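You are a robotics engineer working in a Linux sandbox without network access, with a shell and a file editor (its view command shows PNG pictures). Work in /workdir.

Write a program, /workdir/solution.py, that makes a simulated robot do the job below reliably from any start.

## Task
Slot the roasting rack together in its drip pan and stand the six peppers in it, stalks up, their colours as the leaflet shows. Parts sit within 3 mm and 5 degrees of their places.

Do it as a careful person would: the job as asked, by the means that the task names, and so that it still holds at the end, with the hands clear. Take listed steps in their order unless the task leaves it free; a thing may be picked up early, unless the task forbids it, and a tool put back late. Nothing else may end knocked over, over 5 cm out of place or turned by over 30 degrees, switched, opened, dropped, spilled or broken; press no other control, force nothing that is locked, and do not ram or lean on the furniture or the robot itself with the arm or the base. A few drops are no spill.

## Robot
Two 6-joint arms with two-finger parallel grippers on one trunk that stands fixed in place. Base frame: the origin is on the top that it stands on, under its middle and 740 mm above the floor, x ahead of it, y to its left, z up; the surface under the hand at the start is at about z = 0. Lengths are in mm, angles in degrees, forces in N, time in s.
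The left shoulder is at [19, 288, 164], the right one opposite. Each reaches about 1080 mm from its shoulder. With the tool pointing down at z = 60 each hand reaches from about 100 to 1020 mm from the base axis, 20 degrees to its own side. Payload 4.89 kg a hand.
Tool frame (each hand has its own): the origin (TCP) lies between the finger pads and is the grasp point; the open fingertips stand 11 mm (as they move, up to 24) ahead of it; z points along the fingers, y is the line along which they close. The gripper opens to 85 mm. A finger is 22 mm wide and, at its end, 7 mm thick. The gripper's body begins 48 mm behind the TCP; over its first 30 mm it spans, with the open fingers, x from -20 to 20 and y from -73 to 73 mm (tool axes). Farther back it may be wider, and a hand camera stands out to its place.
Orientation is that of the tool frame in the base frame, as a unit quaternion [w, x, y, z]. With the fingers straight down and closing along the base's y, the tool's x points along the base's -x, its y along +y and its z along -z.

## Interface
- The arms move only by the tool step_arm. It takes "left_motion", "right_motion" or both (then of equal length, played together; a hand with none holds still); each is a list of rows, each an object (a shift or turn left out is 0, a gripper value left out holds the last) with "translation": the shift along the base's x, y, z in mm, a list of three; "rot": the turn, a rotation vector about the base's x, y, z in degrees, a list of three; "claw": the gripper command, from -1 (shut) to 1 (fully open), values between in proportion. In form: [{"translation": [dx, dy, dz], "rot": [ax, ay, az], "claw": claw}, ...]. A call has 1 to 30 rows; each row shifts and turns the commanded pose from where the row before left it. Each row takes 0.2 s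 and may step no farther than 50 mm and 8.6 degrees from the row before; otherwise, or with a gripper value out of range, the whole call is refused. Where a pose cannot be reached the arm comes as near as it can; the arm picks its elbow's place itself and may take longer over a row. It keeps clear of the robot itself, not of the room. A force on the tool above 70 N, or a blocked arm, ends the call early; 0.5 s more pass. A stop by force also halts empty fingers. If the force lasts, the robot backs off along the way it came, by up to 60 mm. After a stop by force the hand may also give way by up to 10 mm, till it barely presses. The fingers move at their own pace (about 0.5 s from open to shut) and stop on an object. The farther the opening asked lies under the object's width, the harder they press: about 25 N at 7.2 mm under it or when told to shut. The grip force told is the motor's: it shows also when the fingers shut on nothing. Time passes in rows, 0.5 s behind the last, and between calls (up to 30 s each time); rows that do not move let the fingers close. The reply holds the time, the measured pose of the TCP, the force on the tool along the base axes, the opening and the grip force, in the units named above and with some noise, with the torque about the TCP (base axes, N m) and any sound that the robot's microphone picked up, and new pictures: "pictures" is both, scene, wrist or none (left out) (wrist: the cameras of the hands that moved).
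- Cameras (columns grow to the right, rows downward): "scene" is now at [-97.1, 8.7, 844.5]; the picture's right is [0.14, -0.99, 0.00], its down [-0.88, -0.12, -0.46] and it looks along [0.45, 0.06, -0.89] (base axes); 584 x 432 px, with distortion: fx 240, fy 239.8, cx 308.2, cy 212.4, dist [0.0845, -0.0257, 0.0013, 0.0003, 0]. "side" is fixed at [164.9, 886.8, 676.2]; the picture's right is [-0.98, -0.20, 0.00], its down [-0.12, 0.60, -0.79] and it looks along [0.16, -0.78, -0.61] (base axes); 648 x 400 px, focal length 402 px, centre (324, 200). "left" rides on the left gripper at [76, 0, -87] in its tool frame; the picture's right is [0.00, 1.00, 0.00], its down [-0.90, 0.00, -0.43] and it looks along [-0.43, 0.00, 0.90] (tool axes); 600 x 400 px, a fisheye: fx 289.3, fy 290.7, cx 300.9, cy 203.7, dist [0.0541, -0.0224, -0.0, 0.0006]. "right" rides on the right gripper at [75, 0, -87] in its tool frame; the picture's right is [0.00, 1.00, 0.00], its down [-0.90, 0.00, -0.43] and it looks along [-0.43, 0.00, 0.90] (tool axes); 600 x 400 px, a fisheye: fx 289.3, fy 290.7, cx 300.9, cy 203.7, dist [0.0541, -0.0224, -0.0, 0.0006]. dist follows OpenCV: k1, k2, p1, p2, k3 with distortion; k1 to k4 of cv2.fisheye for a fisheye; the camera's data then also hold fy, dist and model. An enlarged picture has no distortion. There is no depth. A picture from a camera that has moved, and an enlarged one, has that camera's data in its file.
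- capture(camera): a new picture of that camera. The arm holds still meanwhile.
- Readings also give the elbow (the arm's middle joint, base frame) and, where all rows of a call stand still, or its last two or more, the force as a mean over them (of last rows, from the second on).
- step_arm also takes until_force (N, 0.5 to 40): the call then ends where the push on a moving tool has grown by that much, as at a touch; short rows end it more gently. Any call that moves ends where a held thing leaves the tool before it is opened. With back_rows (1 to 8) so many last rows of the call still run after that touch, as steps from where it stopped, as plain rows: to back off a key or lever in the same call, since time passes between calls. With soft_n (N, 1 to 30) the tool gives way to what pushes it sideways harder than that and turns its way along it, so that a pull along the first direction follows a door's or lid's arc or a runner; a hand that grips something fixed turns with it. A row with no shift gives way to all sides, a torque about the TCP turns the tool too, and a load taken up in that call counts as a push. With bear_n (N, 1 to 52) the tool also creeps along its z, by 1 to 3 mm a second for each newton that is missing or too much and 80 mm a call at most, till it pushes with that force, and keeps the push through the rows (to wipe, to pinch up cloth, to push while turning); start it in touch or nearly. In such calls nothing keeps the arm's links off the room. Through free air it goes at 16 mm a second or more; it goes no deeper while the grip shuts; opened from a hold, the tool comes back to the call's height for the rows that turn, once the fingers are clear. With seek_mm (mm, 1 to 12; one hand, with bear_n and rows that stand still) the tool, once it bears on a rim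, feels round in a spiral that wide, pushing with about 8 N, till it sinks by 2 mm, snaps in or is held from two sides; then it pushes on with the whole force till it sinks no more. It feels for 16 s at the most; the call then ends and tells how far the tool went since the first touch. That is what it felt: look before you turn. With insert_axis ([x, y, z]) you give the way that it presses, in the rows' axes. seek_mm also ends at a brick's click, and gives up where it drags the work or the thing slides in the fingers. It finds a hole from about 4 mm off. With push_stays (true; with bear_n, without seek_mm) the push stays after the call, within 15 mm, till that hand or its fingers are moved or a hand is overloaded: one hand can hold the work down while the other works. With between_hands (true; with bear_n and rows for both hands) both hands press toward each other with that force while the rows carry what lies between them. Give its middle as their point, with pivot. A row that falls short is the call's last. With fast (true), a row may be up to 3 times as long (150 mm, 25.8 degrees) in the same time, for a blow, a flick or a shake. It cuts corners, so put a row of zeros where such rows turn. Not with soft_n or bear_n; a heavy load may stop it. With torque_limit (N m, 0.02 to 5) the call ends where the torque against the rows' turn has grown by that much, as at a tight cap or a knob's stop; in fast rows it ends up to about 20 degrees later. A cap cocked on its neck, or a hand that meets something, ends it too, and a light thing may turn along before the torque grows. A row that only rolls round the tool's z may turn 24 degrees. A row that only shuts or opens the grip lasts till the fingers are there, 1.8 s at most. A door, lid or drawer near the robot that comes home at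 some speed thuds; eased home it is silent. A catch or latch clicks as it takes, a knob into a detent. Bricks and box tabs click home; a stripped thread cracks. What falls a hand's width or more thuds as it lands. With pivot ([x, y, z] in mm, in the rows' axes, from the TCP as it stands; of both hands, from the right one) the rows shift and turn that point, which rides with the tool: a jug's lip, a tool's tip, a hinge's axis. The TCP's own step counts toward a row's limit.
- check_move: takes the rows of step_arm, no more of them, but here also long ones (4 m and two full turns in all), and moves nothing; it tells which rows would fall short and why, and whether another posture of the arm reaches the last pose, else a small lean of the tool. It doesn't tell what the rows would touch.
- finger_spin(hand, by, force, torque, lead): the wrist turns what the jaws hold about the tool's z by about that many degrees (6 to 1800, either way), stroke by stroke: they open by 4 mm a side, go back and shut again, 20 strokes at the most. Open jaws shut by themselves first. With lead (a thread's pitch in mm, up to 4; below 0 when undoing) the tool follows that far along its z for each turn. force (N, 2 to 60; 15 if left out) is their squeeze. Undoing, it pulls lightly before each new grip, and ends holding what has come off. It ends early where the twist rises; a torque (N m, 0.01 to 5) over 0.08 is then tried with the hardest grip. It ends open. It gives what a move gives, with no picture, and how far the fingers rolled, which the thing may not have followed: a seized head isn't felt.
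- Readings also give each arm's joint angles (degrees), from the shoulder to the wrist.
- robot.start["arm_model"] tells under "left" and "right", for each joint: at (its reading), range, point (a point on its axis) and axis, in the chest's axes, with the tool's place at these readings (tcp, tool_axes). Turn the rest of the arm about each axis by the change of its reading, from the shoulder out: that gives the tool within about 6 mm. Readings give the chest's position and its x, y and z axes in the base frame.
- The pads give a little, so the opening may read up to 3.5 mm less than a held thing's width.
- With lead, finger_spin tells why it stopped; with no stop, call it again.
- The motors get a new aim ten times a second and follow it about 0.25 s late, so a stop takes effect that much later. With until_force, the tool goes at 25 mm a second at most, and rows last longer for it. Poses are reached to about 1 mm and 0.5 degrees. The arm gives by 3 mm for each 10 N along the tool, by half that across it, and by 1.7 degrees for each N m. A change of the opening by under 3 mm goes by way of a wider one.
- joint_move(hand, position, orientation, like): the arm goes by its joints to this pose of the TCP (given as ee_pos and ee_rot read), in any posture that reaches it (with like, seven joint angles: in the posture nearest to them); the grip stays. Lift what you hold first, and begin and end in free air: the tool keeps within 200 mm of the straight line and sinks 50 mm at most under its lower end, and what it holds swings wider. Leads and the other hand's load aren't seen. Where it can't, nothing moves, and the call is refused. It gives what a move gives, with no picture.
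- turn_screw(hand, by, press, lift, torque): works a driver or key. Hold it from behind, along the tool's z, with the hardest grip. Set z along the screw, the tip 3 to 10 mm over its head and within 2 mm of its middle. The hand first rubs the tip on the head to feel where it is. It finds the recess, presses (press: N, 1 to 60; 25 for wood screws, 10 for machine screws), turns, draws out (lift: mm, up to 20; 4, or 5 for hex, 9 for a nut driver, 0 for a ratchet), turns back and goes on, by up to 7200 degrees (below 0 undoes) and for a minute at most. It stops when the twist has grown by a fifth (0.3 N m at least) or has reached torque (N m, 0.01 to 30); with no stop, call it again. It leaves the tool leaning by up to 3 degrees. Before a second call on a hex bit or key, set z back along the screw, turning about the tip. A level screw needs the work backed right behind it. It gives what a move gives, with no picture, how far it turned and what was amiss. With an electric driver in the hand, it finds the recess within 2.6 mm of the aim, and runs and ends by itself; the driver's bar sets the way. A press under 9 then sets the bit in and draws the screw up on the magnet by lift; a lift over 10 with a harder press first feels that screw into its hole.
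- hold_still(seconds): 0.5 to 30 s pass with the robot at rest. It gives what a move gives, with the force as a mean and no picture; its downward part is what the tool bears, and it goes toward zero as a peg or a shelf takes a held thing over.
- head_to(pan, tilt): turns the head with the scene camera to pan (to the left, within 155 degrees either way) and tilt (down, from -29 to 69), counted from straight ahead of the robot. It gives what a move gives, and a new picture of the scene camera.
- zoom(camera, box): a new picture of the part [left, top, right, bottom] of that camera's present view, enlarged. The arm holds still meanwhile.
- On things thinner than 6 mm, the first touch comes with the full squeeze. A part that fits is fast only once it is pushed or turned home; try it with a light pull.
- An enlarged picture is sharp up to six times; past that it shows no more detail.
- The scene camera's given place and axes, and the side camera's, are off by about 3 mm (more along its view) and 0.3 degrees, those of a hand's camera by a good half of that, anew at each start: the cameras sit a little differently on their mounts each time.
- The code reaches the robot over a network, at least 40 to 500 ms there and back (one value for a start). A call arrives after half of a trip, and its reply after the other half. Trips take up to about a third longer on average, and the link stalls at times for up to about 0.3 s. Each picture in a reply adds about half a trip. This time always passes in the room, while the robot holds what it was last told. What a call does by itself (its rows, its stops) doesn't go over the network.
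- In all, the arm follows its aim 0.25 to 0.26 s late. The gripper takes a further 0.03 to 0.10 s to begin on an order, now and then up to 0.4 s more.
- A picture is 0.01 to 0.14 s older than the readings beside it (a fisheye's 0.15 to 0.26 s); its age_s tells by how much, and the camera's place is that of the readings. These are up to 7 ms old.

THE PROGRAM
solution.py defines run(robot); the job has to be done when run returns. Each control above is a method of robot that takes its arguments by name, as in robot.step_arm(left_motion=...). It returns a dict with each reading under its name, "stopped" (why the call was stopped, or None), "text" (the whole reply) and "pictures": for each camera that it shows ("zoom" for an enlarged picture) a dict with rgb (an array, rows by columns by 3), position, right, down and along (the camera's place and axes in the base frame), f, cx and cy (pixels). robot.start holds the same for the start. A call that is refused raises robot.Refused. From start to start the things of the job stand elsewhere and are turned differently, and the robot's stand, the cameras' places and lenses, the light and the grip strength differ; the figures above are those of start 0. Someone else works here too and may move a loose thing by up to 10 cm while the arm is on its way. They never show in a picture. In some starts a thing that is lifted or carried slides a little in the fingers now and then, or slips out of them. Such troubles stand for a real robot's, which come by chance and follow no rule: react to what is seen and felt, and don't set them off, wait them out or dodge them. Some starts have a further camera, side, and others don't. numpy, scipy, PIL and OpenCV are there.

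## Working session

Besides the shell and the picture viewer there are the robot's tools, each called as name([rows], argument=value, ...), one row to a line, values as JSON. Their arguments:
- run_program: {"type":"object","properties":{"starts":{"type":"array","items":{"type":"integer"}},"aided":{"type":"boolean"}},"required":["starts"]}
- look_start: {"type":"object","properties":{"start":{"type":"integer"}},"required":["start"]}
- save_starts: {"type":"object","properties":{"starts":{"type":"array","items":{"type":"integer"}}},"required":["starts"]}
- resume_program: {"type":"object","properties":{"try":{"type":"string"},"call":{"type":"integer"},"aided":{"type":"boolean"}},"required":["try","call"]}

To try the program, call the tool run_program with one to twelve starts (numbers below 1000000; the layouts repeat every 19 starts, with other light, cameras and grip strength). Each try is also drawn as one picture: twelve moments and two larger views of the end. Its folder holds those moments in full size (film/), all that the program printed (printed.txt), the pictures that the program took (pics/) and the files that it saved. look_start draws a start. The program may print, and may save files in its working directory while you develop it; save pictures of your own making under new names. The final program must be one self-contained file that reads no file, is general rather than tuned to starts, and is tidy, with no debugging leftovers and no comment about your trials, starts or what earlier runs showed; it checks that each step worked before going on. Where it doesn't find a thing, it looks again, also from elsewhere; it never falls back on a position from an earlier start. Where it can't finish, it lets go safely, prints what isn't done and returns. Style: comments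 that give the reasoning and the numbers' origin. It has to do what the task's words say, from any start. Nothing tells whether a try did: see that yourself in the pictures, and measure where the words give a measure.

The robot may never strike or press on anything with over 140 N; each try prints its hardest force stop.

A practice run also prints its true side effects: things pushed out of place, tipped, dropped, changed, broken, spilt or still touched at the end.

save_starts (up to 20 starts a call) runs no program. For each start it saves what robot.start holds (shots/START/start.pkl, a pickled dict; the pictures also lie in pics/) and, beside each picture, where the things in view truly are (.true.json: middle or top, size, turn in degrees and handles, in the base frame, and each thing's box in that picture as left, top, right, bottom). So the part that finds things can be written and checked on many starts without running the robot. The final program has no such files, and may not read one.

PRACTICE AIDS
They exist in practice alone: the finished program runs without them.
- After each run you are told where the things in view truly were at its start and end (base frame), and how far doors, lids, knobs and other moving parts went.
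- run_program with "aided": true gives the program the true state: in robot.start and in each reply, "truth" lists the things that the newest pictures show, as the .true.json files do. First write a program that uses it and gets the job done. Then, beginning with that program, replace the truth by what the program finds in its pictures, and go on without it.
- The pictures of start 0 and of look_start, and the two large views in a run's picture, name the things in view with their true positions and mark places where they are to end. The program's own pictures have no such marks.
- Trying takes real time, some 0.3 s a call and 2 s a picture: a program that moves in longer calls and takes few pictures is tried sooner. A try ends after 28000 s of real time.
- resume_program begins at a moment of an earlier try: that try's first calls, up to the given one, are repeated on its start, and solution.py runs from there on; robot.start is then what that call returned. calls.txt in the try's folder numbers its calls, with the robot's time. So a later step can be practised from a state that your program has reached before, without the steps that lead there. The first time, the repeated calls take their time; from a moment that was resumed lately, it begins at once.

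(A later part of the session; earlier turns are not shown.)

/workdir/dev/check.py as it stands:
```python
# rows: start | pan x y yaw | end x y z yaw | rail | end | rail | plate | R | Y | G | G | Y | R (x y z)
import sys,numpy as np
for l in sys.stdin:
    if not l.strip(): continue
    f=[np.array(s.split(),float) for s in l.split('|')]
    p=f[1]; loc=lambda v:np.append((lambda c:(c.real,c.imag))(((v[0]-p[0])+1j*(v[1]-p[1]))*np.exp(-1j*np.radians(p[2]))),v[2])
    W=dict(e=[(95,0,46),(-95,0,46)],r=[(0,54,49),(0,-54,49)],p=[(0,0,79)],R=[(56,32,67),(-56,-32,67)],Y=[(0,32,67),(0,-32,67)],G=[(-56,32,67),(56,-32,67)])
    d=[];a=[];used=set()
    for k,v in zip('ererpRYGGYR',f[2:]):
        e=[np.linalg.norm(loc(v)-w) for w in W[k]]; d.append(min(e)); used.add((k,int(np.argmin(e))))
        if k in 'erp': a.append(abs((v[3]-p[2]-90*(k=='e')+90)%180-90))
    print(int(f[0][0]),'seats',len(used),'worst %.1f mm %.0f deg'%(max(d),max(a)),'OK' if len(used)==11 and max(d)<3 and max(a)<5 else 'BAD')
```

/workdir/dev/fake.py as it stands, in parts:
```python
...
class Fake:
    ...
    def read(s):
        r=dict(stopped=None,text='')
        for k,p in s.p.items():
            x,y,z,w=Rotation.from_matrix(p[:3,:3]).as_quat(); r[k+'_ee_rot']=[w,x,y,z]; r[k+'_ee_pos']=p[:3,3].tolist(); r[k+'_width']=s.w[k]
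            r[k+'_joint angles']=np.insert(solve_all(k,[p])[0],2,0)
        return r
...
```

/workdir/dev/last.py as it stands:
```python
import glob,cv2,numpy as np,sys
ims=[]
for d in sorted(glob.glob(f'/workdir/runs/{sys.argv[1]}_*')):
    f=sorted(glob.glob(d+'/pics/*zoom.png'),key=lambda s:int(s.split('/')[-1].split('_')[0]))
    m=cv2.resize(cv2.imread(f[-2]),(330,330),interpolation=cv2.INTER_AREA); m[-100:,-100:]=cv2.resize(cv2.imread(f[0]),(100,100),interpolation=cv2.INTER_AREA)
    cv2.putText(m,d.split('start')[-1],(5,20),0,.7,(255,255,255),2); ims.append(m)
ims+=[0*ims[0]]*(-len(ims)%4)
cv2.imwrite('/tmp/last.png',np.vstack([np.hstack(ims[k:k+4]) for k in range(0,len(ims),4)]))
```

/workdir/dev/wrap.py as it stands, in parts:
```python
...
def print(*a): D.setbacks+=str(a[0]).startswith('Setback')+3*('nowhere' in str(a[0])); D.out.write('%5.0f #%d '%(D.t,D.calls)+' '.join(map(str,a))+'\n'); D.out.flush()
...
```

run_program(starts=[582,583,584,585,586,587,588,604211,817350,155903])

```text
start 582: the program ran to its end; ended at 916 s after 564 calls; force stops 0; side effects: none; picture: runs/040_start582/film.png
truly, at the start (base frame, mm): drip pan middle [96.0, 186.0, 13.0], turned -160.0 degrees; rack end middle [290.0, -10.0, 51.0], turned 0.0 degrees; rack rail middle [190.0, 455.0, 26.0], turned -90.0 degrees; rack end middle [290.0, -57.0, 51.0], turned 0.0 degrees; rack rail middle [238.0, 455.0, 26.0], turned -90.0 degrees; holed plate middle [413.0, 465.0, 24.0], turned 177.0 degrees; red pepper middle [348.0, -173.0, 24.0], turned -4.0 degrees; yellow pepper middle [232.0, -120.0, 24.0], turned 4.0 degrees; green pepper middle [232.0, -226.0, 24.0], turned 3.0 degrees; green pepper middle [348.0, -120.0, 24.0], turned -175.0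 degrees; yellow pepper middle [348.0, -226.0, 24.0], turned 178.0 degrees; red pepper middle [232.0, -173.0, 24.0], turned 174.0 degrees; roasting rack leaflet middle [531.0, 154.0, 133.0], turned -90.0 degrees; blue dish cloth middle [281.0, -372.0, 19.0]; pepper board middle [290.0, -125.0, 12.0], turned -90.0 degrees; rack board middle [290.0, 455.0, 11.0], turned -90.0 degrees
truly, at the end (base frame, mm): drip pan middle [96.0, 186.0, 13.0], turned -160.0 degrees; rack end middle [6.0, 154.0, 46.0], turned -70.0 degrees; rack rail middle [113.0, 135.0, 49.0], turned 20.0 degrees; rack end middle [185.0, 218.0, 46.0], turned 110.0 degrees; rack rail middle [78.0, 237.0, 49.0], turned 20.0 degrees; holed plate middle [95.0, 187.0, 79.0], turned 20.0 degrees; red pepper middle [53.0, 137.0, 67.0], turned -158.0 degrees; yellow pepper middle [84.0, 217.0, 67.0], turned 101.0 degrees; green pepper middle [159.0, 176.0, 67.0], turned 101.0 degrees; green pepper middle [32.0, 198.0, 67.0], turned 100.0 degrees; yellow pepper middle [106.0, 157.0, 67.0], turned 120.0 degrees; red pepper middle [137.0, 236.0, 67.0], turned 98.0 degrees
The rack is built and the peppers stand in it.

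start 583: the program ran to its end; ended at 884 s after 542 calls; force stops 0; side effects: none; picture: runs/040_start583/film.png
truly, at the start (base frame, mm): drip pan middle [308.0, 165.0, 13.0], turned -96.0 degrees; rack end middle [290.0, -10.0, 51.0], turned 0.0 degrees; rack rail middle [190.0, 455.0, 26.0], turned -90.0 degrees; rack end middle [290.0, -57.0, 51.0], turned 0.0 degrees; rack rail middle [238.0, 455.0, 26.0], turned -90.0 degrees; holed plate middle [340.0, 455.0, 24.0], turned -90.0 degrees; red pepper middle [348.0, -173.0, 24.0], turned -4.0 degrees; yellow pepper middle [232.0, -120.0, 24.0], turned 4.0 degrees; green pepper middle [232.0, -226.0, 24.0], turned 3.0 degrees; green pepper middle [348.0, -120.0, 24.0], turned -175.0 degrees; yellow pepper middle [348.0, -226.0, 24.0], turned 178.0 degrees; red pepper middle [232.0, -173.0, 24.0], turned 174.0 degrees; roasting rack leaflet middle [559.0, 208.0, 133.0], turned -91.0 degrees; blue dish cloth middle [281.0, -372.0, 19.0]; pepper board middle [290.0, -125.0, 12.0], turned -90.0 degrees
truly, at the end (base frame, mm): drip pan middle [308.0, 165.0, 13.0], turned -96.0 degrees; rack end middle [298.0, 70.0, 46.0], turned -6.0 degrees; rack rail middle [254.0, 171.0, 49.0], turned -96.0 degrees; rack end middle [319.0, 259.0, 46.0], turned -6.0 degrees; rack rail middle [362.0, 158.0, 49.0], turned -96.0 degrees; holed plate middle [308.0, 164.0, 79.0], turned -96.0 degrees; red pepper middle [283.0, 223.0, 67.0], turned 79.0 degrees; yellow pepper middle [340.0, 160.0, 67.0], turned 137.0 degrees; green pepper middle [270.0, 112.0, 67.0], turned 101.0 degrees; green pepper middle [346.0, 216.0, 67.0], turned -141.0 degrees; yellow pepper middle [276.0, 167.0, 67.0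], turned 38.0 degrees; red pepper middle [334.0, 105.0, 67.0], turned 119.0 degrees
The rack is built and the peppers stand in it.

start 584: the program ran to its end; ended at 1094 s after 600 calls; force stops 0; side effects: none; picture: runs/040_start584/film.png
truly, at the start (base frame, mm): drip pan middle [272.0, 178.0, 13.0], turned -23.0 degrees; rack end middle [284.0, -8.0, 51.0], turned 1.0 degrees; rack rail middle [192.0, 464.0, 26.0], turned -93.0 degrees; rack end middle [285.0, -55.0, 51.0], turned 1.0 degrees; rack rail middle [240.0, 461.0, 26.0], turned -93.0 degrees; holed plate middle [342.0, 456.0, 24.0], turned -93.0 degrees; red pepper middle [346.0, -170.0, 24.0], turned -3.0 degrees; yellow pepper middle [229.0, -119.0, 24.0], turned 5.0 degrees; green pepper middle [231.0, -225.0, 24.0], turned 4.0 degrees; green pepper middle [345.0, -117.0, 24.0], turned -174.0 degrees; yellow pepper middle [347.0, -223.0, 24.0], turned 179.0 degrees; red pepper middle [230.0, -172.0, 24.0], turned 175.0 degrees; roasting rack leaflet middle [548.0, 145.0, 133.0], turned -93.0 degrees; rack board middle [292.0, 459.0, 11.0], turned -93.0 degrees
truly, at the end (base frame, mm): drip pan middle [272.0, 178.0, 13.0], turned -23.0 degrees; rack end middle [359.0, 141.0, 46.0], turned 67.0 degrees; rack rail middle [251.0, 129.0, 49.0], turned -23.0 degrees; rack end middle [185.0, 216.0, 46.0], turned 67.0 degrees; rack rail middle [293.0, 228.0, 49.0], turned -23.0 degrees; holed plate middle [272.0, 178.0, 79.0], turned -23.0 degrees; red pepper middle [208.0, 171.0, 67.0], turned 78.0 degrees; yellow pepper middle [284.0, 207.0, 67.0], turned -143.0 degrees; green pepper middle [311.0, 127.0, 67.0], turned 78.0 degrees; green pepper middle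 [233.0, 230.0, 67.0], turned 85.0 degrees; yellow pepper middle [259.0, 149.0, 67.0], turned 101.0 degrees; red pepper middle [336.0, 186.0, 67.0], turned 102.0 degrees
The rack is built and the peppers stand in it.

start 585: the program ran to its end; ended at 910 s after 540 calls; force stops 0; side effects: none; picture: runs/040_start585/film.png
truly, at the start (base frame, mm): drip pan middle [279.0, 173.0, 13.0], turned -98.0 degrees; rack end middle [285.0, -8.0, 51.0], turned 1.0 degrees; rack rail middle [190.0, 460.0, 26.0], turned -88.0 degrees; rack end middle [286.0, -55.0, 51.0], turned 1.0 degrees; rack rail middle [238.0, 462.0, 26.0], turned -88.0 degrees; holed plate middle [340.0, 466.0, 24.0], turned -88.0 degrees; red pepper middle [345.0, -171.0, 24.0], turned -3.0 degrees; yellow pepper middle [228.0, -119.0, 24.0], turned 5.0 degrees; green pepper middle [229.0, -225.0, 24.0], turned 4.0 degrees; green pepper middle [345.0, -118.0, 24.0], turned -174.0 degrees; yellow pepper middle [346.0, -224.0, 24.0], turned 179.0 degrees; red pepper middle [229.0, -172.0, 24.0], turned 175.0 degrees; roasting rack leaflet middle [544.0, 154.0, 133.0], turned -88.0 degrees; blue dish cloth middle [281.0, -372.0, 19.0]; pepper board middle [287.0, -123.0, 12.0], turned -89.0 degrees; rack board middle [290.0, 464.0, 11.0], turned -88.0 degrees
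truly, at the end (base frame, mm): drip pan middle [279.0, 174.0, 13.0], turned -98.0 degrees; rack end middle [266.0, 79.0, 46.0], turned -8.0 degrees; rack rail middle [225.0, 181.0, 49.0], turned -98.0 degrees; rack end middle [292.0, 268.0, 46.0], turned 172.0 degrees; rack rail middle [333.0, 166.0, 49.0], turned -98.0 degrees; holed plate middle [279.0, 173.0, 79.0], turned -98.0 degrees; red pepper middle [255.0, 233.0, 67.0], turned -179.0 degrees; yellow pepper middle [311.0, 168.0, 67.0], turned 138.0 degrees; green pepper middle [240.0, 122.0, 67.0], turned 99.0 degrees; green pepper middle [318.0, 224.0, 67.0], turned -138.0 degrees; yellow pepper middle [247.0, 177.0, 67.0], turned 41.0 degrees; red pepper middle [303.0, 113.0, 67.0], turned 120.0 degrees
The rack is built and the peppers stand in it.

start 586: the program ran to its end; ended at 899 s after 548 calls; force stops 0; side effects: none; picture: runs/040_start586/film.png
truly, at the start (base frame, mm): drip pan middle [262.0, 178.0, 13.0], turned 89.0 degrees; rack end middle [290.0, -10.0, 51.0], turned 0.0 degrees; rack rail middle [192.0, 461.0, 26.0], turned -91.0 degrees; rack end middle [290.0, -57.0, 51.0], turned 0.0 degrees; rack rail middle [240.0, 461.0, 26.0], turned -91.0 degrees; holed plate middle [342.0, 460.0, 24.0], turned -91.0 degrees; red pepper middle [348.0, -173.0, 24.0], turned -4.0 degrees; yellow pepper middle [232.0, -120.0, 24.0], turned 4.0 degrees; green pepper middle [232.0, -226.0, 24.0], turned 3.0 degrees; green pepper middle [348.0, -120.0, 24.0], turned -175.0 degrees; yellow pepper middle [348.0, -226.0, 24.0], turned 178.0 degrees; red pepper middle [232.0, -173.0, 24.0], turned 174.0 degrees; roasting rack leaflet middle [559.0, 178.0, 133.0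], turned -88.0 degrees; pepper board middle [290.0, -125.0, 12.0], turned -90.0 degrees; blue dish cloth middle [281.0, -372.0, 19.0]
truly, at the end (base frame, mm): drip pan middle [262.0, 178.0, 13.0], turned 89.0 degrees; rack end middle [260.0, 83.0, 46.0], turned -1.0 degrees; rack rail middle [208.0, 179.0, 49.0], turned -91.0 degrees; rack end middle [263.0, 273.0, 46.0], turned 179.0 degrees; rack rail middle [316.0, 178.0, 49.0], turned -91.0 degrees; holed plate middle [262.0, 178.0, 79.0], turned -91.0 degrees; red pepper middle [231.0, 234.0, 67.0], turned 180.0 degrees; yellow pepper middle [230.0, 178.0, 67.0], turned 179.0 degrees; green pepper middle [229.0, 122.0, 67.0], turned 101.0 degrees; green pepper middle [295.0, 233.0, 67.0], turned -159.0 degrees; yellow pepper middle [294.0, 177.0, 67.0], turned -119.0 degrees; red pepper middle [293.0, 121.0, 67.0], turned 123.0 degrees
The rack is built and the peppers stand in it.

start 587: the program ran to its end; ended at 915 s after 547 calls; force stops 0; side effects: none; picture: runs/040_start587/film.png
truly, at the start (base frame, mm): drip pan middle [301.0, 118.0, 13.0], turned -155.0 degrees; rack end middle [340.0, -60.0, 51.0], turned 0.0 degrees; rack rail middle [228.0, 421.0, 26.0], turned -97.0 degrees; rack end middle [340.0, -107.0, 51.0], turned 0.0 degrees; rack rail middle [276.0, 414.0, 26.0], turned -97.0 degrees; holed plate middle [377.0, 401.0, 24.0], turned -97.0 degrees; red pepper middle [398.0, -223.0, 24.0], turned -4.0 degrees; yellow pepper middle [282.0, -170.0, 24.0], turned 4.0 degrees; green pepper middle [282.0, -276.0, 24.0], turned 3.0 degrees; green pepper middle [398.0, -170.0, 24.0], turned -175.0 degrees; yellow pepper middle [398.0, -276.0, 24.0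], turned 178.0 degrees; red pepper middle [282.0, -223.0, 24.0], turned 174.0 degrees; roasting rack leaflet middle [607.0, 98.0, 133.0], turned -91.0 degrees; blue dish cloth middle [331.0, -422.0, 19.0]; rack board middle [327.0, 408.0, 11.0], turned -97.0 degrees
truly, at the end (base frame, mm): drip pan middle [301.0, 118.0, 13.0], turned -155.0 degrees; rack end middle [387.0, 158.0, 46.0], turned 115.0 degrees; rack rail middle [323.0, 70.0, 49.0], turned -155.0 degrees; rack end middle [214.0, 78.0, 46.0], turned 115.0 degrees; rack rail middle [278.0, 167.0, 49.0], turned -155.0 degrees; holed plate middle [300.0, 118.0, 79.0], turned -155.0 degrees; red pepper middle [263.0, 65.0, 67.0], turned 61.0 degrees; yellow pepper middle [287.0, 147.0, 67.0], turned 122.0 degrees; green pepper middle [236.0, 123.0, 67.0], turned 112.0 degrees; green pepper middle [365.0, 113.0, 67.0], turned 100.0 degrees; yellow pepper middle [314.0, 89.0, 67.0], turned 120.0 degrees; red pepper middle [337.0, 171.0, 67.0], turned -110.0 degrees
The rack is built and the peppers stand in it.

start 588: the program ran to its end; ended at 1013 s after 588 calls; force stops 0; side effects: none; picture: runs/040_start588/film.png
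truly, at the start (base frame, mm): drip pan middle [237.0, 188.0, 13.0], turned -180.0 degrees; rack end middle [290.0, -10.0, 51.0], turned 0.0 degrees; rack rail middle [186.0, 459.0, 26.0], turned -87.0 degrees; rack end middle [290.0, -57.0, 51.0], turned 0.0 degrees; rack rail middle [234.0, 461.0, 26.0], turned -87.0 degrees; holed plate middle [391.0, 507.0, 24.0], turned 174.0 degrees; red pepper middle [348.0, -173.0, 24.0], turned -4.0 degrees; yellow pepper middle [232.0, -120.0, 24.0], turned 4.0 degrees; green pepper middle [232.0, -226.0, 24.0], turned 3.0 degrees; green pepper middle [348.0, -120.0, 24.0], turned -175.0 degrees; yellow pepper middle [348.0, -226.0, 24.0], turned 178.0 degrees; red pepper middle [232.0, -173.0, 24.0], turned 174.0 degrees; roasting rack leaflet middle [540.0, 172.0, 133.0], turned -87.0 degrees; pepper board middle [290.0, -125.0, 12.0], turned -90.0 degrees; blue dish cloth middle [281.0, -372.0, 19.0]; rack board middle [286.0, 464.0, 11.0], turned -87.0 degrees
truly, at the end (base frame, mm): drip pan middle [237.0, 188.0, 13.0], turned -180.0 degrees; rack end middle [332.0, 188.0, 46.0], turned 90.0 degrees; rack rail middle [237.0, 133.0, 49.0], turned -180.0 degrees; rack end middle [142.0, 187.0, 46.0], turned 90.0 degrees; rack rail middle [238.0, 242.0, 49.0], turned 0.0 degrees; holed plate middle [238.0, 187.0, 79.0], turned 0.0 degrees; red pepper middle [182.0, 154.0, 66.0], turned 179.0 degrees; yellow pepper middle [238.0, 219.0, 67.0], turned 98.0 degrees; green pepper middle [294.0, 155.0, 67.0], turned 99.0 degrees; green pepper middle [182.0, 218.0, 67.0], turned 80.0 degrees; yellow pepper middle [238.0, 155.0, 67.0], turned 80.0 degrees; red pepper middle [294.0, 219.0, 67.0], turned 118.0 degrees
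The rack is built and the peppers stand in it.

start 604211: the program ran to its end; ended at 1188 s after 615 calls; force stops 0; side effects: none; picture: runs/040_start604211/film.png
truly, at the start (base frame, mm): drip pan middle [297.0, 114.0, 13.0], turned 104.0 degrees; rack end middle [291.0, -65.0, 51.0], turned -1.0 degrees; rack rail middle [186.0, 417.0, 26.0], turned -92.0 degrees; rack end middle [290.0, -112.0, 51.0], turned -1.0 degrees; rack rail middle [234.0, 415.0, 26.0], turned -92.0 degrees; holed plate middle [336.0, 410.0, 24.0], turned -92.0 degrees; red pepper middle [346.0, -229.0, 24.0], turned -5.0 degrees; yellow pepper middle [231.0, -174.0, 24.0], turned 3.0 degrees; green pepper middle [229.0, -280.0, 24.0], turned 2.0 degrees; green pepper middle [347.0, -176.0, 24.0], turned -176.0 degrees; yellow pepper middle [346.0, -282.0, 24.0], turned 177.0 degrees; red pepper middle [230.0, -227.0, 24.0], turned 173.0 degrees; roasting rack leaflet middle [532.0, 116.0, 133.0], turned -90.0 degrees; blue dish cloth middle [281.0, -422.0, 19.0]; pepper board middle [289.0, -180.0, 12.0], turned -91.0 degrees
truly, at the end (base frame, mm): drip pan middle [297.0, 114.0, 13.0], turned 104.0 degrees; rack end middle [319.0, 22.0, 46.0], turned 14.0 degrees; rack rail middle [245.0, 101.0, 49.0], turned 104.0 degrees; rack end middle [275.0, 207.0, 46.0], turned 14.0 degrees; rack rail middle [349.0, 127.0, 49.0], turned -76.0 degrees; holed plate middle [297.0, 114.0, 79.0], turned -77.0 degrees; red pepper middle [253.0, 161.0, 67.0], turned 96.0 degrees; yellow pepper middle [328.0, 122.0, 67.0], turned 21.0 degrees; green pepper middle [315.0, 176.0, 67.0], turned 101.0 degrees; green pepper middle [279.0, 53.0, 67.0], turned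 77.0 degrees; yellow pepper middle [266.0, 107.0, 67.0], turned 44.0 degrees; red pepper middle [341.0, 67.0, 67.0], turned 96.0 degrees
Setback: the plate has slipped out of the right hand.
The rack is built and the peppers stand in it.

start 817350: the program ran to its end; ended at 1033 s after 607 calls; force stops 0; side effects: none; picture: runs/040_start817350/film.png
truly, at the start (base frame, mm): drip pan middle [310.0, 174.0, 13.0], turned -85.0 degrees; rack end middle [290.0, -10.0, 51.0], turned 0.0 degrees; rack rail middle [205.0, 462.0, 26.0], turned -89.0 degrees; rack end middle [290.0, -57.0, 51.0], turned 0.0 degrees; rack rail middle [253.0, 464.0, 26.0], turned -89.0 degrees; holed plate middle [355.0, 466.0, 24.0], turned -89.0 degrees; red pepper middle [348.0, -173.0, 24.0], turned -4.0 degrees; yellow pepper middle [232.0, -120.0, 24.0], turned 4.0 degrees; green pepper middle [232.0, -226.0, 24.0], turned 3.0 degrees; green pepper middle [348.0, -120.0, 24.0], turned -175.0 degrees; yellow pepper middle [348.0, -226.0, 24.0], turned 178.0 degrees; red pepper middle [232.0, -173.0, 24.0], turned 174.0 degrees; roasting rack leaflet middle [548.0, 258.0, 133.0], turned -90.0 degrees; rack board middle [305.0, 465.0, 11.0], turned -89.0 degrees; pepper board middle [290.0, -125.0, 12.0], turned -90.0 degrees; blue dish cloth middle [281.0, -372.0, 19.0]
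truly, at the end (base frame, mm): drip pan middle [310.0, 174.0, 13.0], turned -85.0 degrees; rack end middle [318.0, 79.0, 46.0], turned 5.0 degrees; rack rail middle [256.0, 169.0, 49.0], turned -85.0 degrees; rack end middle [302.0, 269.0, 46.0], turned 5.0 degrees; rack rail middle [364.0, 179.0, 49.0], turned -85.0 degrees; holed plate middle [311.0, 174.0, 79.0], turned -85.0 degrees; red pepper middle [274.0, 227.0, 67.0], turned 92.0 degrees; yellow pepper middle [343.0, 177.0, 67.0], turned 139.0 degrees; green pepper middle [284.0, 115.0, 67.0], turned 103.0 degrees; green pepper middle [338.0, 232.0, 67.0], turned 103.0 degrees; yellow pepper middle [279.0, 171.0, 67.0], turned 41.0 degrees; red pepper middle [348.0, 121.0, 67.0], turned 102.0 degrees
Setback: the rail has slipped out of the right hand.
The rack is built and the peppers stand in it.

start 155903: the program ran to its end; ended at 970 s after 574 calls; force stops 0; side effects: none; picture: runs/040_start155903/film.png
truly, at the start (base frame, mm): drip pan middle [310.0, 174.0, 13.0], turned -85.0 degrees; rack end middle [290.0, -10.0, 51.0], turned 0.0 degrees; rack rail middle [205.0, 462.0, 26.0], turned -89.0 degrees; rack end middle [290.0, -57.0, 51.0], turned 0.0 degrees; rack rail middle [253.0, 464.0, 26.0], turned -89.0 degrees; holed plate middle [355.0, 466.0, 24.0], turned -89.0 degrees; red pepper middle [348.0, -173.0, 24.0], turned -4.0 degrees; yellow pepper middle [232.0, -120.0, 24.0], turned 4.0 degrees; green pepper middle [232.0, -226.0, 24.0], turned 3.0 degrees; green pepper middle [348.0, -120.0, 24.0], turned -175.0 degrees; yellow pepper middle [348.0, -226.0, 24.0], turned 178.0 degrees; red pepper middle [232.0, -173.0, 24.0], turned 174.0 degrees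; roasting rack leaflet middle [548.0, 258.0, 133.0], turned -90.0 degrees; pepper board middle [290.0, -125.0, 12.0], turned -90.0 degrees; blue dish cloth middle [281.0, -372.0, 19.0]
truly, at the end (base frame, mm): drip pan middle [310.0, 174.0, 13.0], turned -85.0 degrees; rack end middle [301.0, 269.0, 46.0], turned 5.0 degrees; rack rail middle [255.0, 170.0, 49.0], turned -85.0 degrees; rack end middle [317.0, 79.0, 46.0], turned 5.0 degrees; rack rail middle [363.0, 179.0, 49.0], turned -85.0 degrees; holed plate middle [309.0, 174.0, 79.0], turned -85.0 degrees; red pepper middle [272.0, 228.0, 67.0], turned 105.0 degrees; yellow pepper middle [341.0, 177.0, 67.0], turned 21.0 degrees; green pepper middle [282.0, 116.0, 67.0], turned 98.0 degrees; green pepper middle [336.0, 233.0, 67.0], turned 102.0 degrees; yellow pepper middle [277.0, 172.0, 67.0], turned 46.0 degrees; red pepper middle [345.0, 121.0, 67.0], turned 127.0 degrees
Setback: the rail has slipped out of the right hand.
The rack is built and the peppers stand in it.
```

```bash
cd /workdir; python3 dev/check.py <<'EOF'
582|96 186 -160|6 154 46 -70|113 135 49 20|185 218 46 110|78 237 49 20|95 187 79 20|53 137 67|84 217 67|159 176 67|32 198 67|106 157 67|137 236 67
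583|308 165 -96|298 70 46 -6|254 171 49 -96|319 259 46 -6|362 158 49 -96|308 164 79 -96|283 223 67|340 160 67|270 112 67|346 216 67|276 167 67|334 105 67
584|272 178 -23|359 141 46 67|251 129 49 -23|185 216 46 67|293 228 49 -23|272 178 79 -23|208 171 67|284 207 67|311 127 67|233 230 67|259 149 67|336 186 67
585|279 174 -98|266 79 46 -8|225 181 49 -98|292 268 46 172|333 166 49 -98|279 173 79 -98|255 233 67|311 168 67|240 122 67|318 224 67|247 177 67|303 113 67
586|262 178 89|260 83 46 -1|208 179 49 -91|263 273 46 179|316 178 49 -91|262 178 79 -91|231 234 67|230 178 67|229 122 67|295 233 67|294 177 67|293 121 67
587|301 118 -155|387 158 46 115|323 70 49 -155|214 78 46 115|278 167 49 -155|300 118 79 -155|263 65 67|287 147 67|236 123 67|365 113 67|314 89 67|337 171 67
588|237 188 -180|332 188 46 90|237 133 49 -180|142 187 46 90|238 242 49 0|238 187 79 0|182 154 66|238 219 67|294 155 67|182 218 67|238 155 67|294 219 67
604211|297 114 104|319 22 46 14|245 101 49 104|275 207 46 14|349 127 49 -76|297 114 79 -77|253 161 67|328 122 67|315 176 67|279 53 67|266 107 67|341 67 67
817350|310 174 -85|318 79 46 5|256 169 49 -85|302 269 46 5|364 179 49 -85|311 174 79 -85|274 227 67|343 177 67|284 115 67|338 232 67|279 171 67|348 121 67
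155903|310 174 -85|301 269 46 5|255 170 49 -85|317 79 46 5|363 179 49 -85|309 174 79 -85|272 228 67|341 177 67|282 116 67|336 233 67|277 172 67|345 121 67
EOF
python3 dev/last.py 040; cat dev/slip.py; for s in 604211 817350 155903; do echo == $s; cat runs/040_start$s/printed.txt; done
```

```text
582 seats 11 worst 1.5 mm 0 deg OK
583 seats 11 worst 1.7 mm 0 deg OK
584 seats 11 worst 1.0 mm 0 deg OK
585 seats 11 worst 1.6 mm 0 deg OK
586 seats 11 worst 0.9 mm 0 deg OK
587 seats 11 worst 1.3 mm 0 deg OK
588 seats 11 worst 2.4 mm 0 deg OK
604211 seats 11 worst 1.3 mm 1 deg OK
817350 seats 11 worst 1.2 mm 0 deg OK
155903 seats 11 worst 1.8 mm 0 deg OK
# the first search's pictures in plain runs: three captures in a row after the survey
import glob,cv2,sys,numpy as np,os
rows=[]
for r in sys.argv[1:]:
    d='/workdir/runs/'+r
    f=sorted(glob.glob(d+'/pics/*.png'),key=lambda s:int(s.split('/')[-1].split('_')[0]))
    kinds=[os.path.basename(x)[:-4].split('_')[1] for x in f]
    first=[i for i,k in enumerate(kinds) if k=='zoom'][1]
    for i in range(first,len(f)-5):
        if kinds[i]==kinds[i+1]==kinds[i+2]!='zoom' and kinds[i+3]=='zoom':
            print(r,os.path.basename(f[i])); ims=[cv2.imread(x) for x in (f[i-1],f[i+3],f[i+4],f[i+5])]
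            rows.append(np.hstack([cv2.resize(m,(380,380),interpolation=cv2.INTER_AREA) for m in ims])); cv2.putText(rows[-1],r,(5,20),0,.7,(255,255,255),2)
cv2.imwrite('/tmp/o.png',np.vstack(rows))
== 604211
Setback: the plate has slipped out of the right hand.
The rack is built and the peppers stand in it.
== 817350
Setback: the rail has slipped out of the right hand.
The rack is built and the peppers stand in it.
== 155903
Setback: the rail has slipped out of the right hand.
The rack is built and the peppers stand in it.
```

View /tmp/last.png

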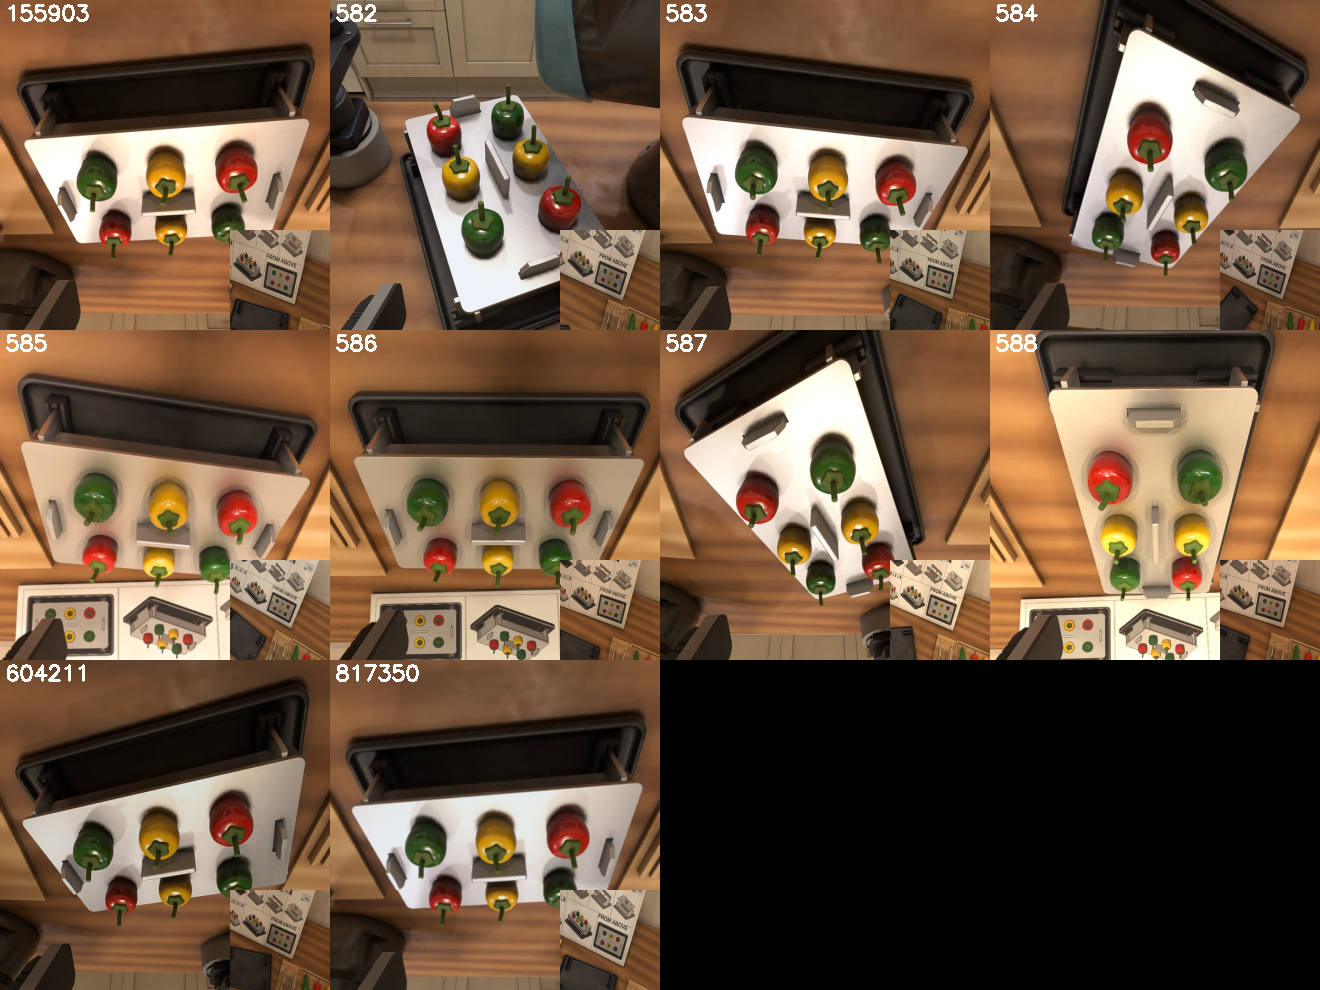

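```bash
cd /workdir; python3 dev/slip.py 040_start604211 040_start817350 040_start155903; for s in 604211 817350 155903; do echo == $s; grep -n -i -E "left the|thud|slip|leaves" runs/040_start$s/calls.txt | head -5; done; head -c 600 runs/040_start604211/calls.txt
```

```text
040_start604211 324_left.png
040_start817350 199_left.png
040_start155903 198_left.png
== 604211
== 817350
== 155903
1 0.2 s check_move
2 4.7 s step_arm
3 5.0 s check_move
4 8.4 s step_arm
5 8.7 s capture
6 9.2 s capture
7 9.6 s capture
8 11.7 s zoom
9 12.5 s check_move
10 19.3 s step_arm
11 20.7 s step_arm
12 21.9 s step_arm
13 22.2 s capture
14 22.9 s check_move
15 29.5 s step_arm
16 30.7 s step_arm
17 31.0 s capture
18 31.8 s check_move
19 38.2 s step_arm
20 39.4 s step_arm
21 39.7 s capture
22 40.3 s check_move
23 43.3 s step_arm
24 44.5 s step_arm
25 44.8 s capture
26 45.5 s check_move
27 50.1 s step_arm
28 51.3 s step_arm
29 51.6 s capture
30 52.1 s check_move
31 56.5 s step_arm
32 57.1 s check_move
33
```

View /tmp/o.png

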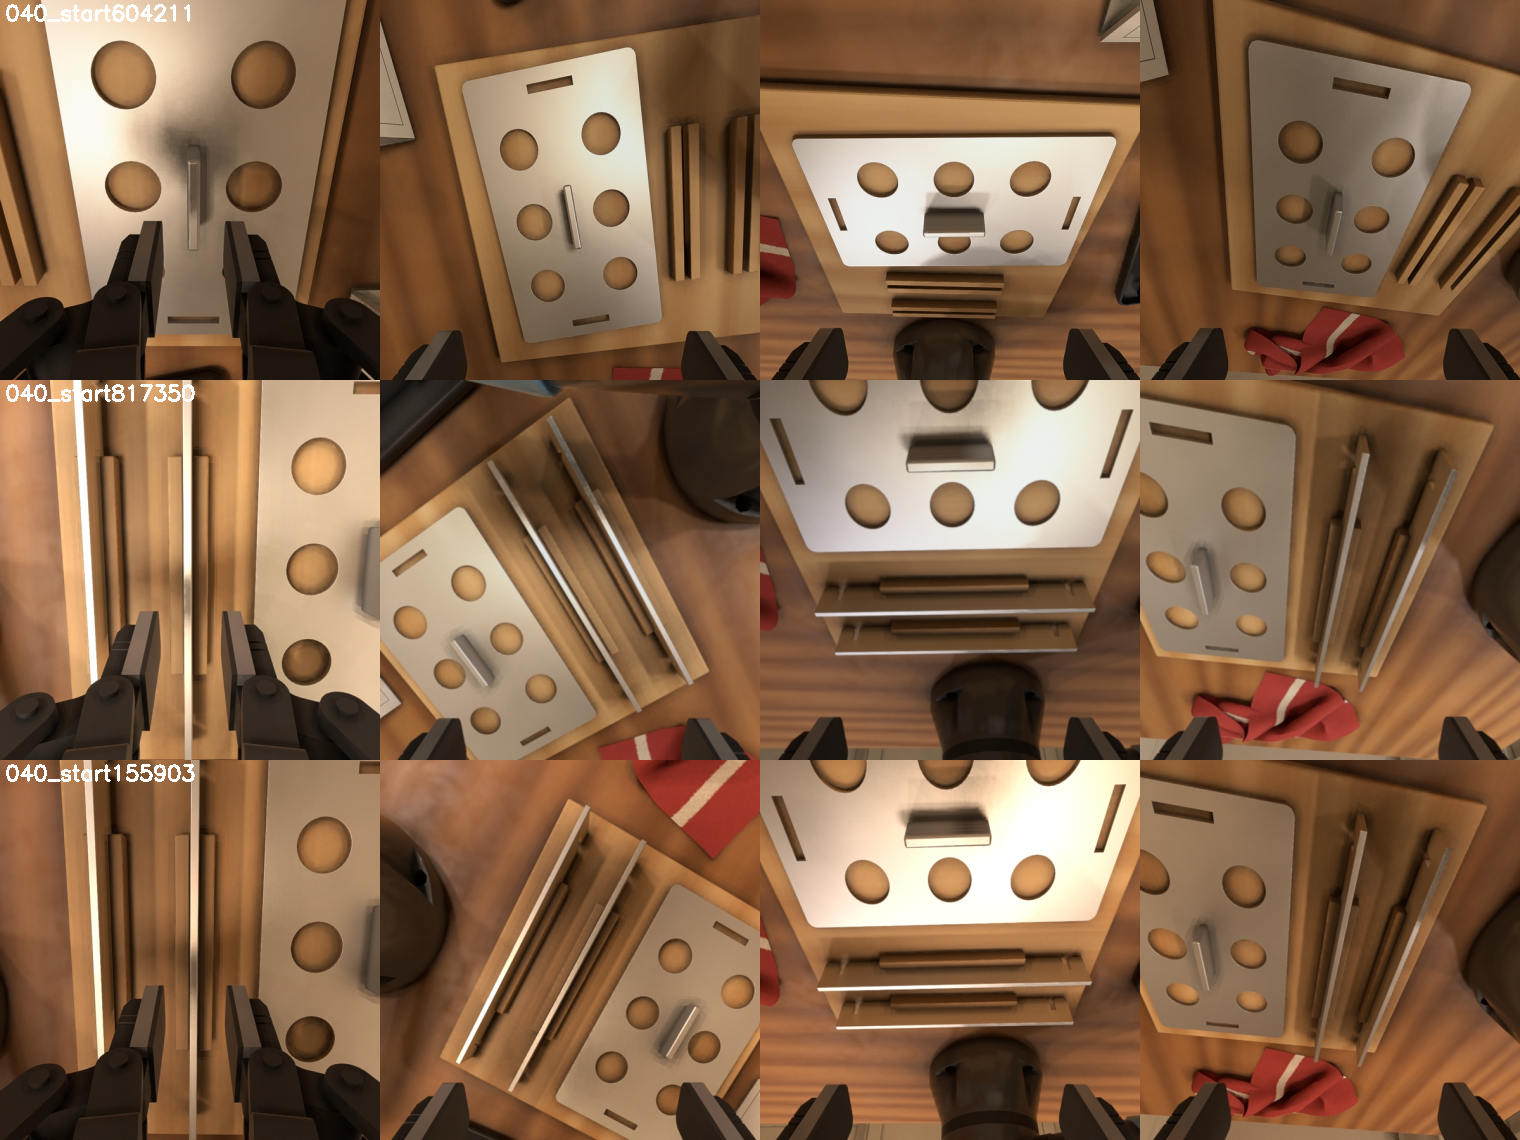

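```bash
cd /workdir; md5sum solution.py; grep -n -E "^(import|from) " solution.py; echo ---; grep -n -i -E "\bopen\(|truth|pickle|imwrite|imread|np\.(load|save)|debug|TODO|trial|earlier run|time\.sleep" solution.py; echo ---; grep -n "print(" solution.py; python3 -c "import ast;ast.parse(open('solution.py').read());print('parses')"; sed -n 1,40p solution.py
```

```text
33f1186cd9266363e9e5e8c8a7536211  solution.py
11:import contextlib
12:import functools
13:import itertools
14:from typing import NamedTuple
16:import cv2
17:import numpy as np
18:from scipy import linalg, ndimage
19:from scipy.spatial.transform import Rotation
---
1250:    Each trial lays one point of its outline on one edge pixel, which fixes place and heading;
---
2018:                print(f"One {part.name} is nowhere to be seen.")
2386:                print(f"Setback: {trouble}.")
2415:                print("A last look does not confirm that the plate still sits in its place.")
2452:    print("Not in place: " + ", ".join(left) + "." if left else "The rack is built and the peppers stand in it.")
parses
"""Slots the roasting rack together in its drip pan and stands the six peppers in it.

The leaflet's order is kept: two ends, two rails, the holed plate, then the peppers by colour.
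Every part goes the same way. It is found by its edges in the hand cameras' pictures, and gripped
so that the same grip also reaches its seat (or else it is handed over, or laid down better). Over
the seat both hand cameras measure it against the pan, which takes out the cameras' errors and any
sliding in the fingers. It is felt down, let go, and counts as seated only once pictures show it so.
A step that fails raises Setback: the hands withdraw, what is lost is sought, and it is tried anew.
"""

import contextlib
import functools
import itertools
from typing import NamedTuple

import cv2
import numpy as np
from scipy import linalg, ndimage
from scipy.spatial.transform import Rotation

# --------------------------------------------------------------------------------------------
# Poses. Lengths are in mm and angles in degrees; a pose is a 4 x 4 matrix.
# --------------------------------------------------------------------------------------------

UP = np.array([0.0, 0.0, 1.0])
DOWN = np.diag([-1.0, 1.0, -1.0, 1.0])  # fingers straight down, closing along y


def shift(x=0.0, y=0.0, z=0.0):
    pose = np.eye(4)
    pose[:3, 3] = x, y, z
    return pose


def turn(x=0.0, y=0.0, z=0.0):
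    pose = np.eye(4)
    pose[:3, :3] = cv2.Rodrigues(np.radians([x, y, z]))[0]
    return pose
```

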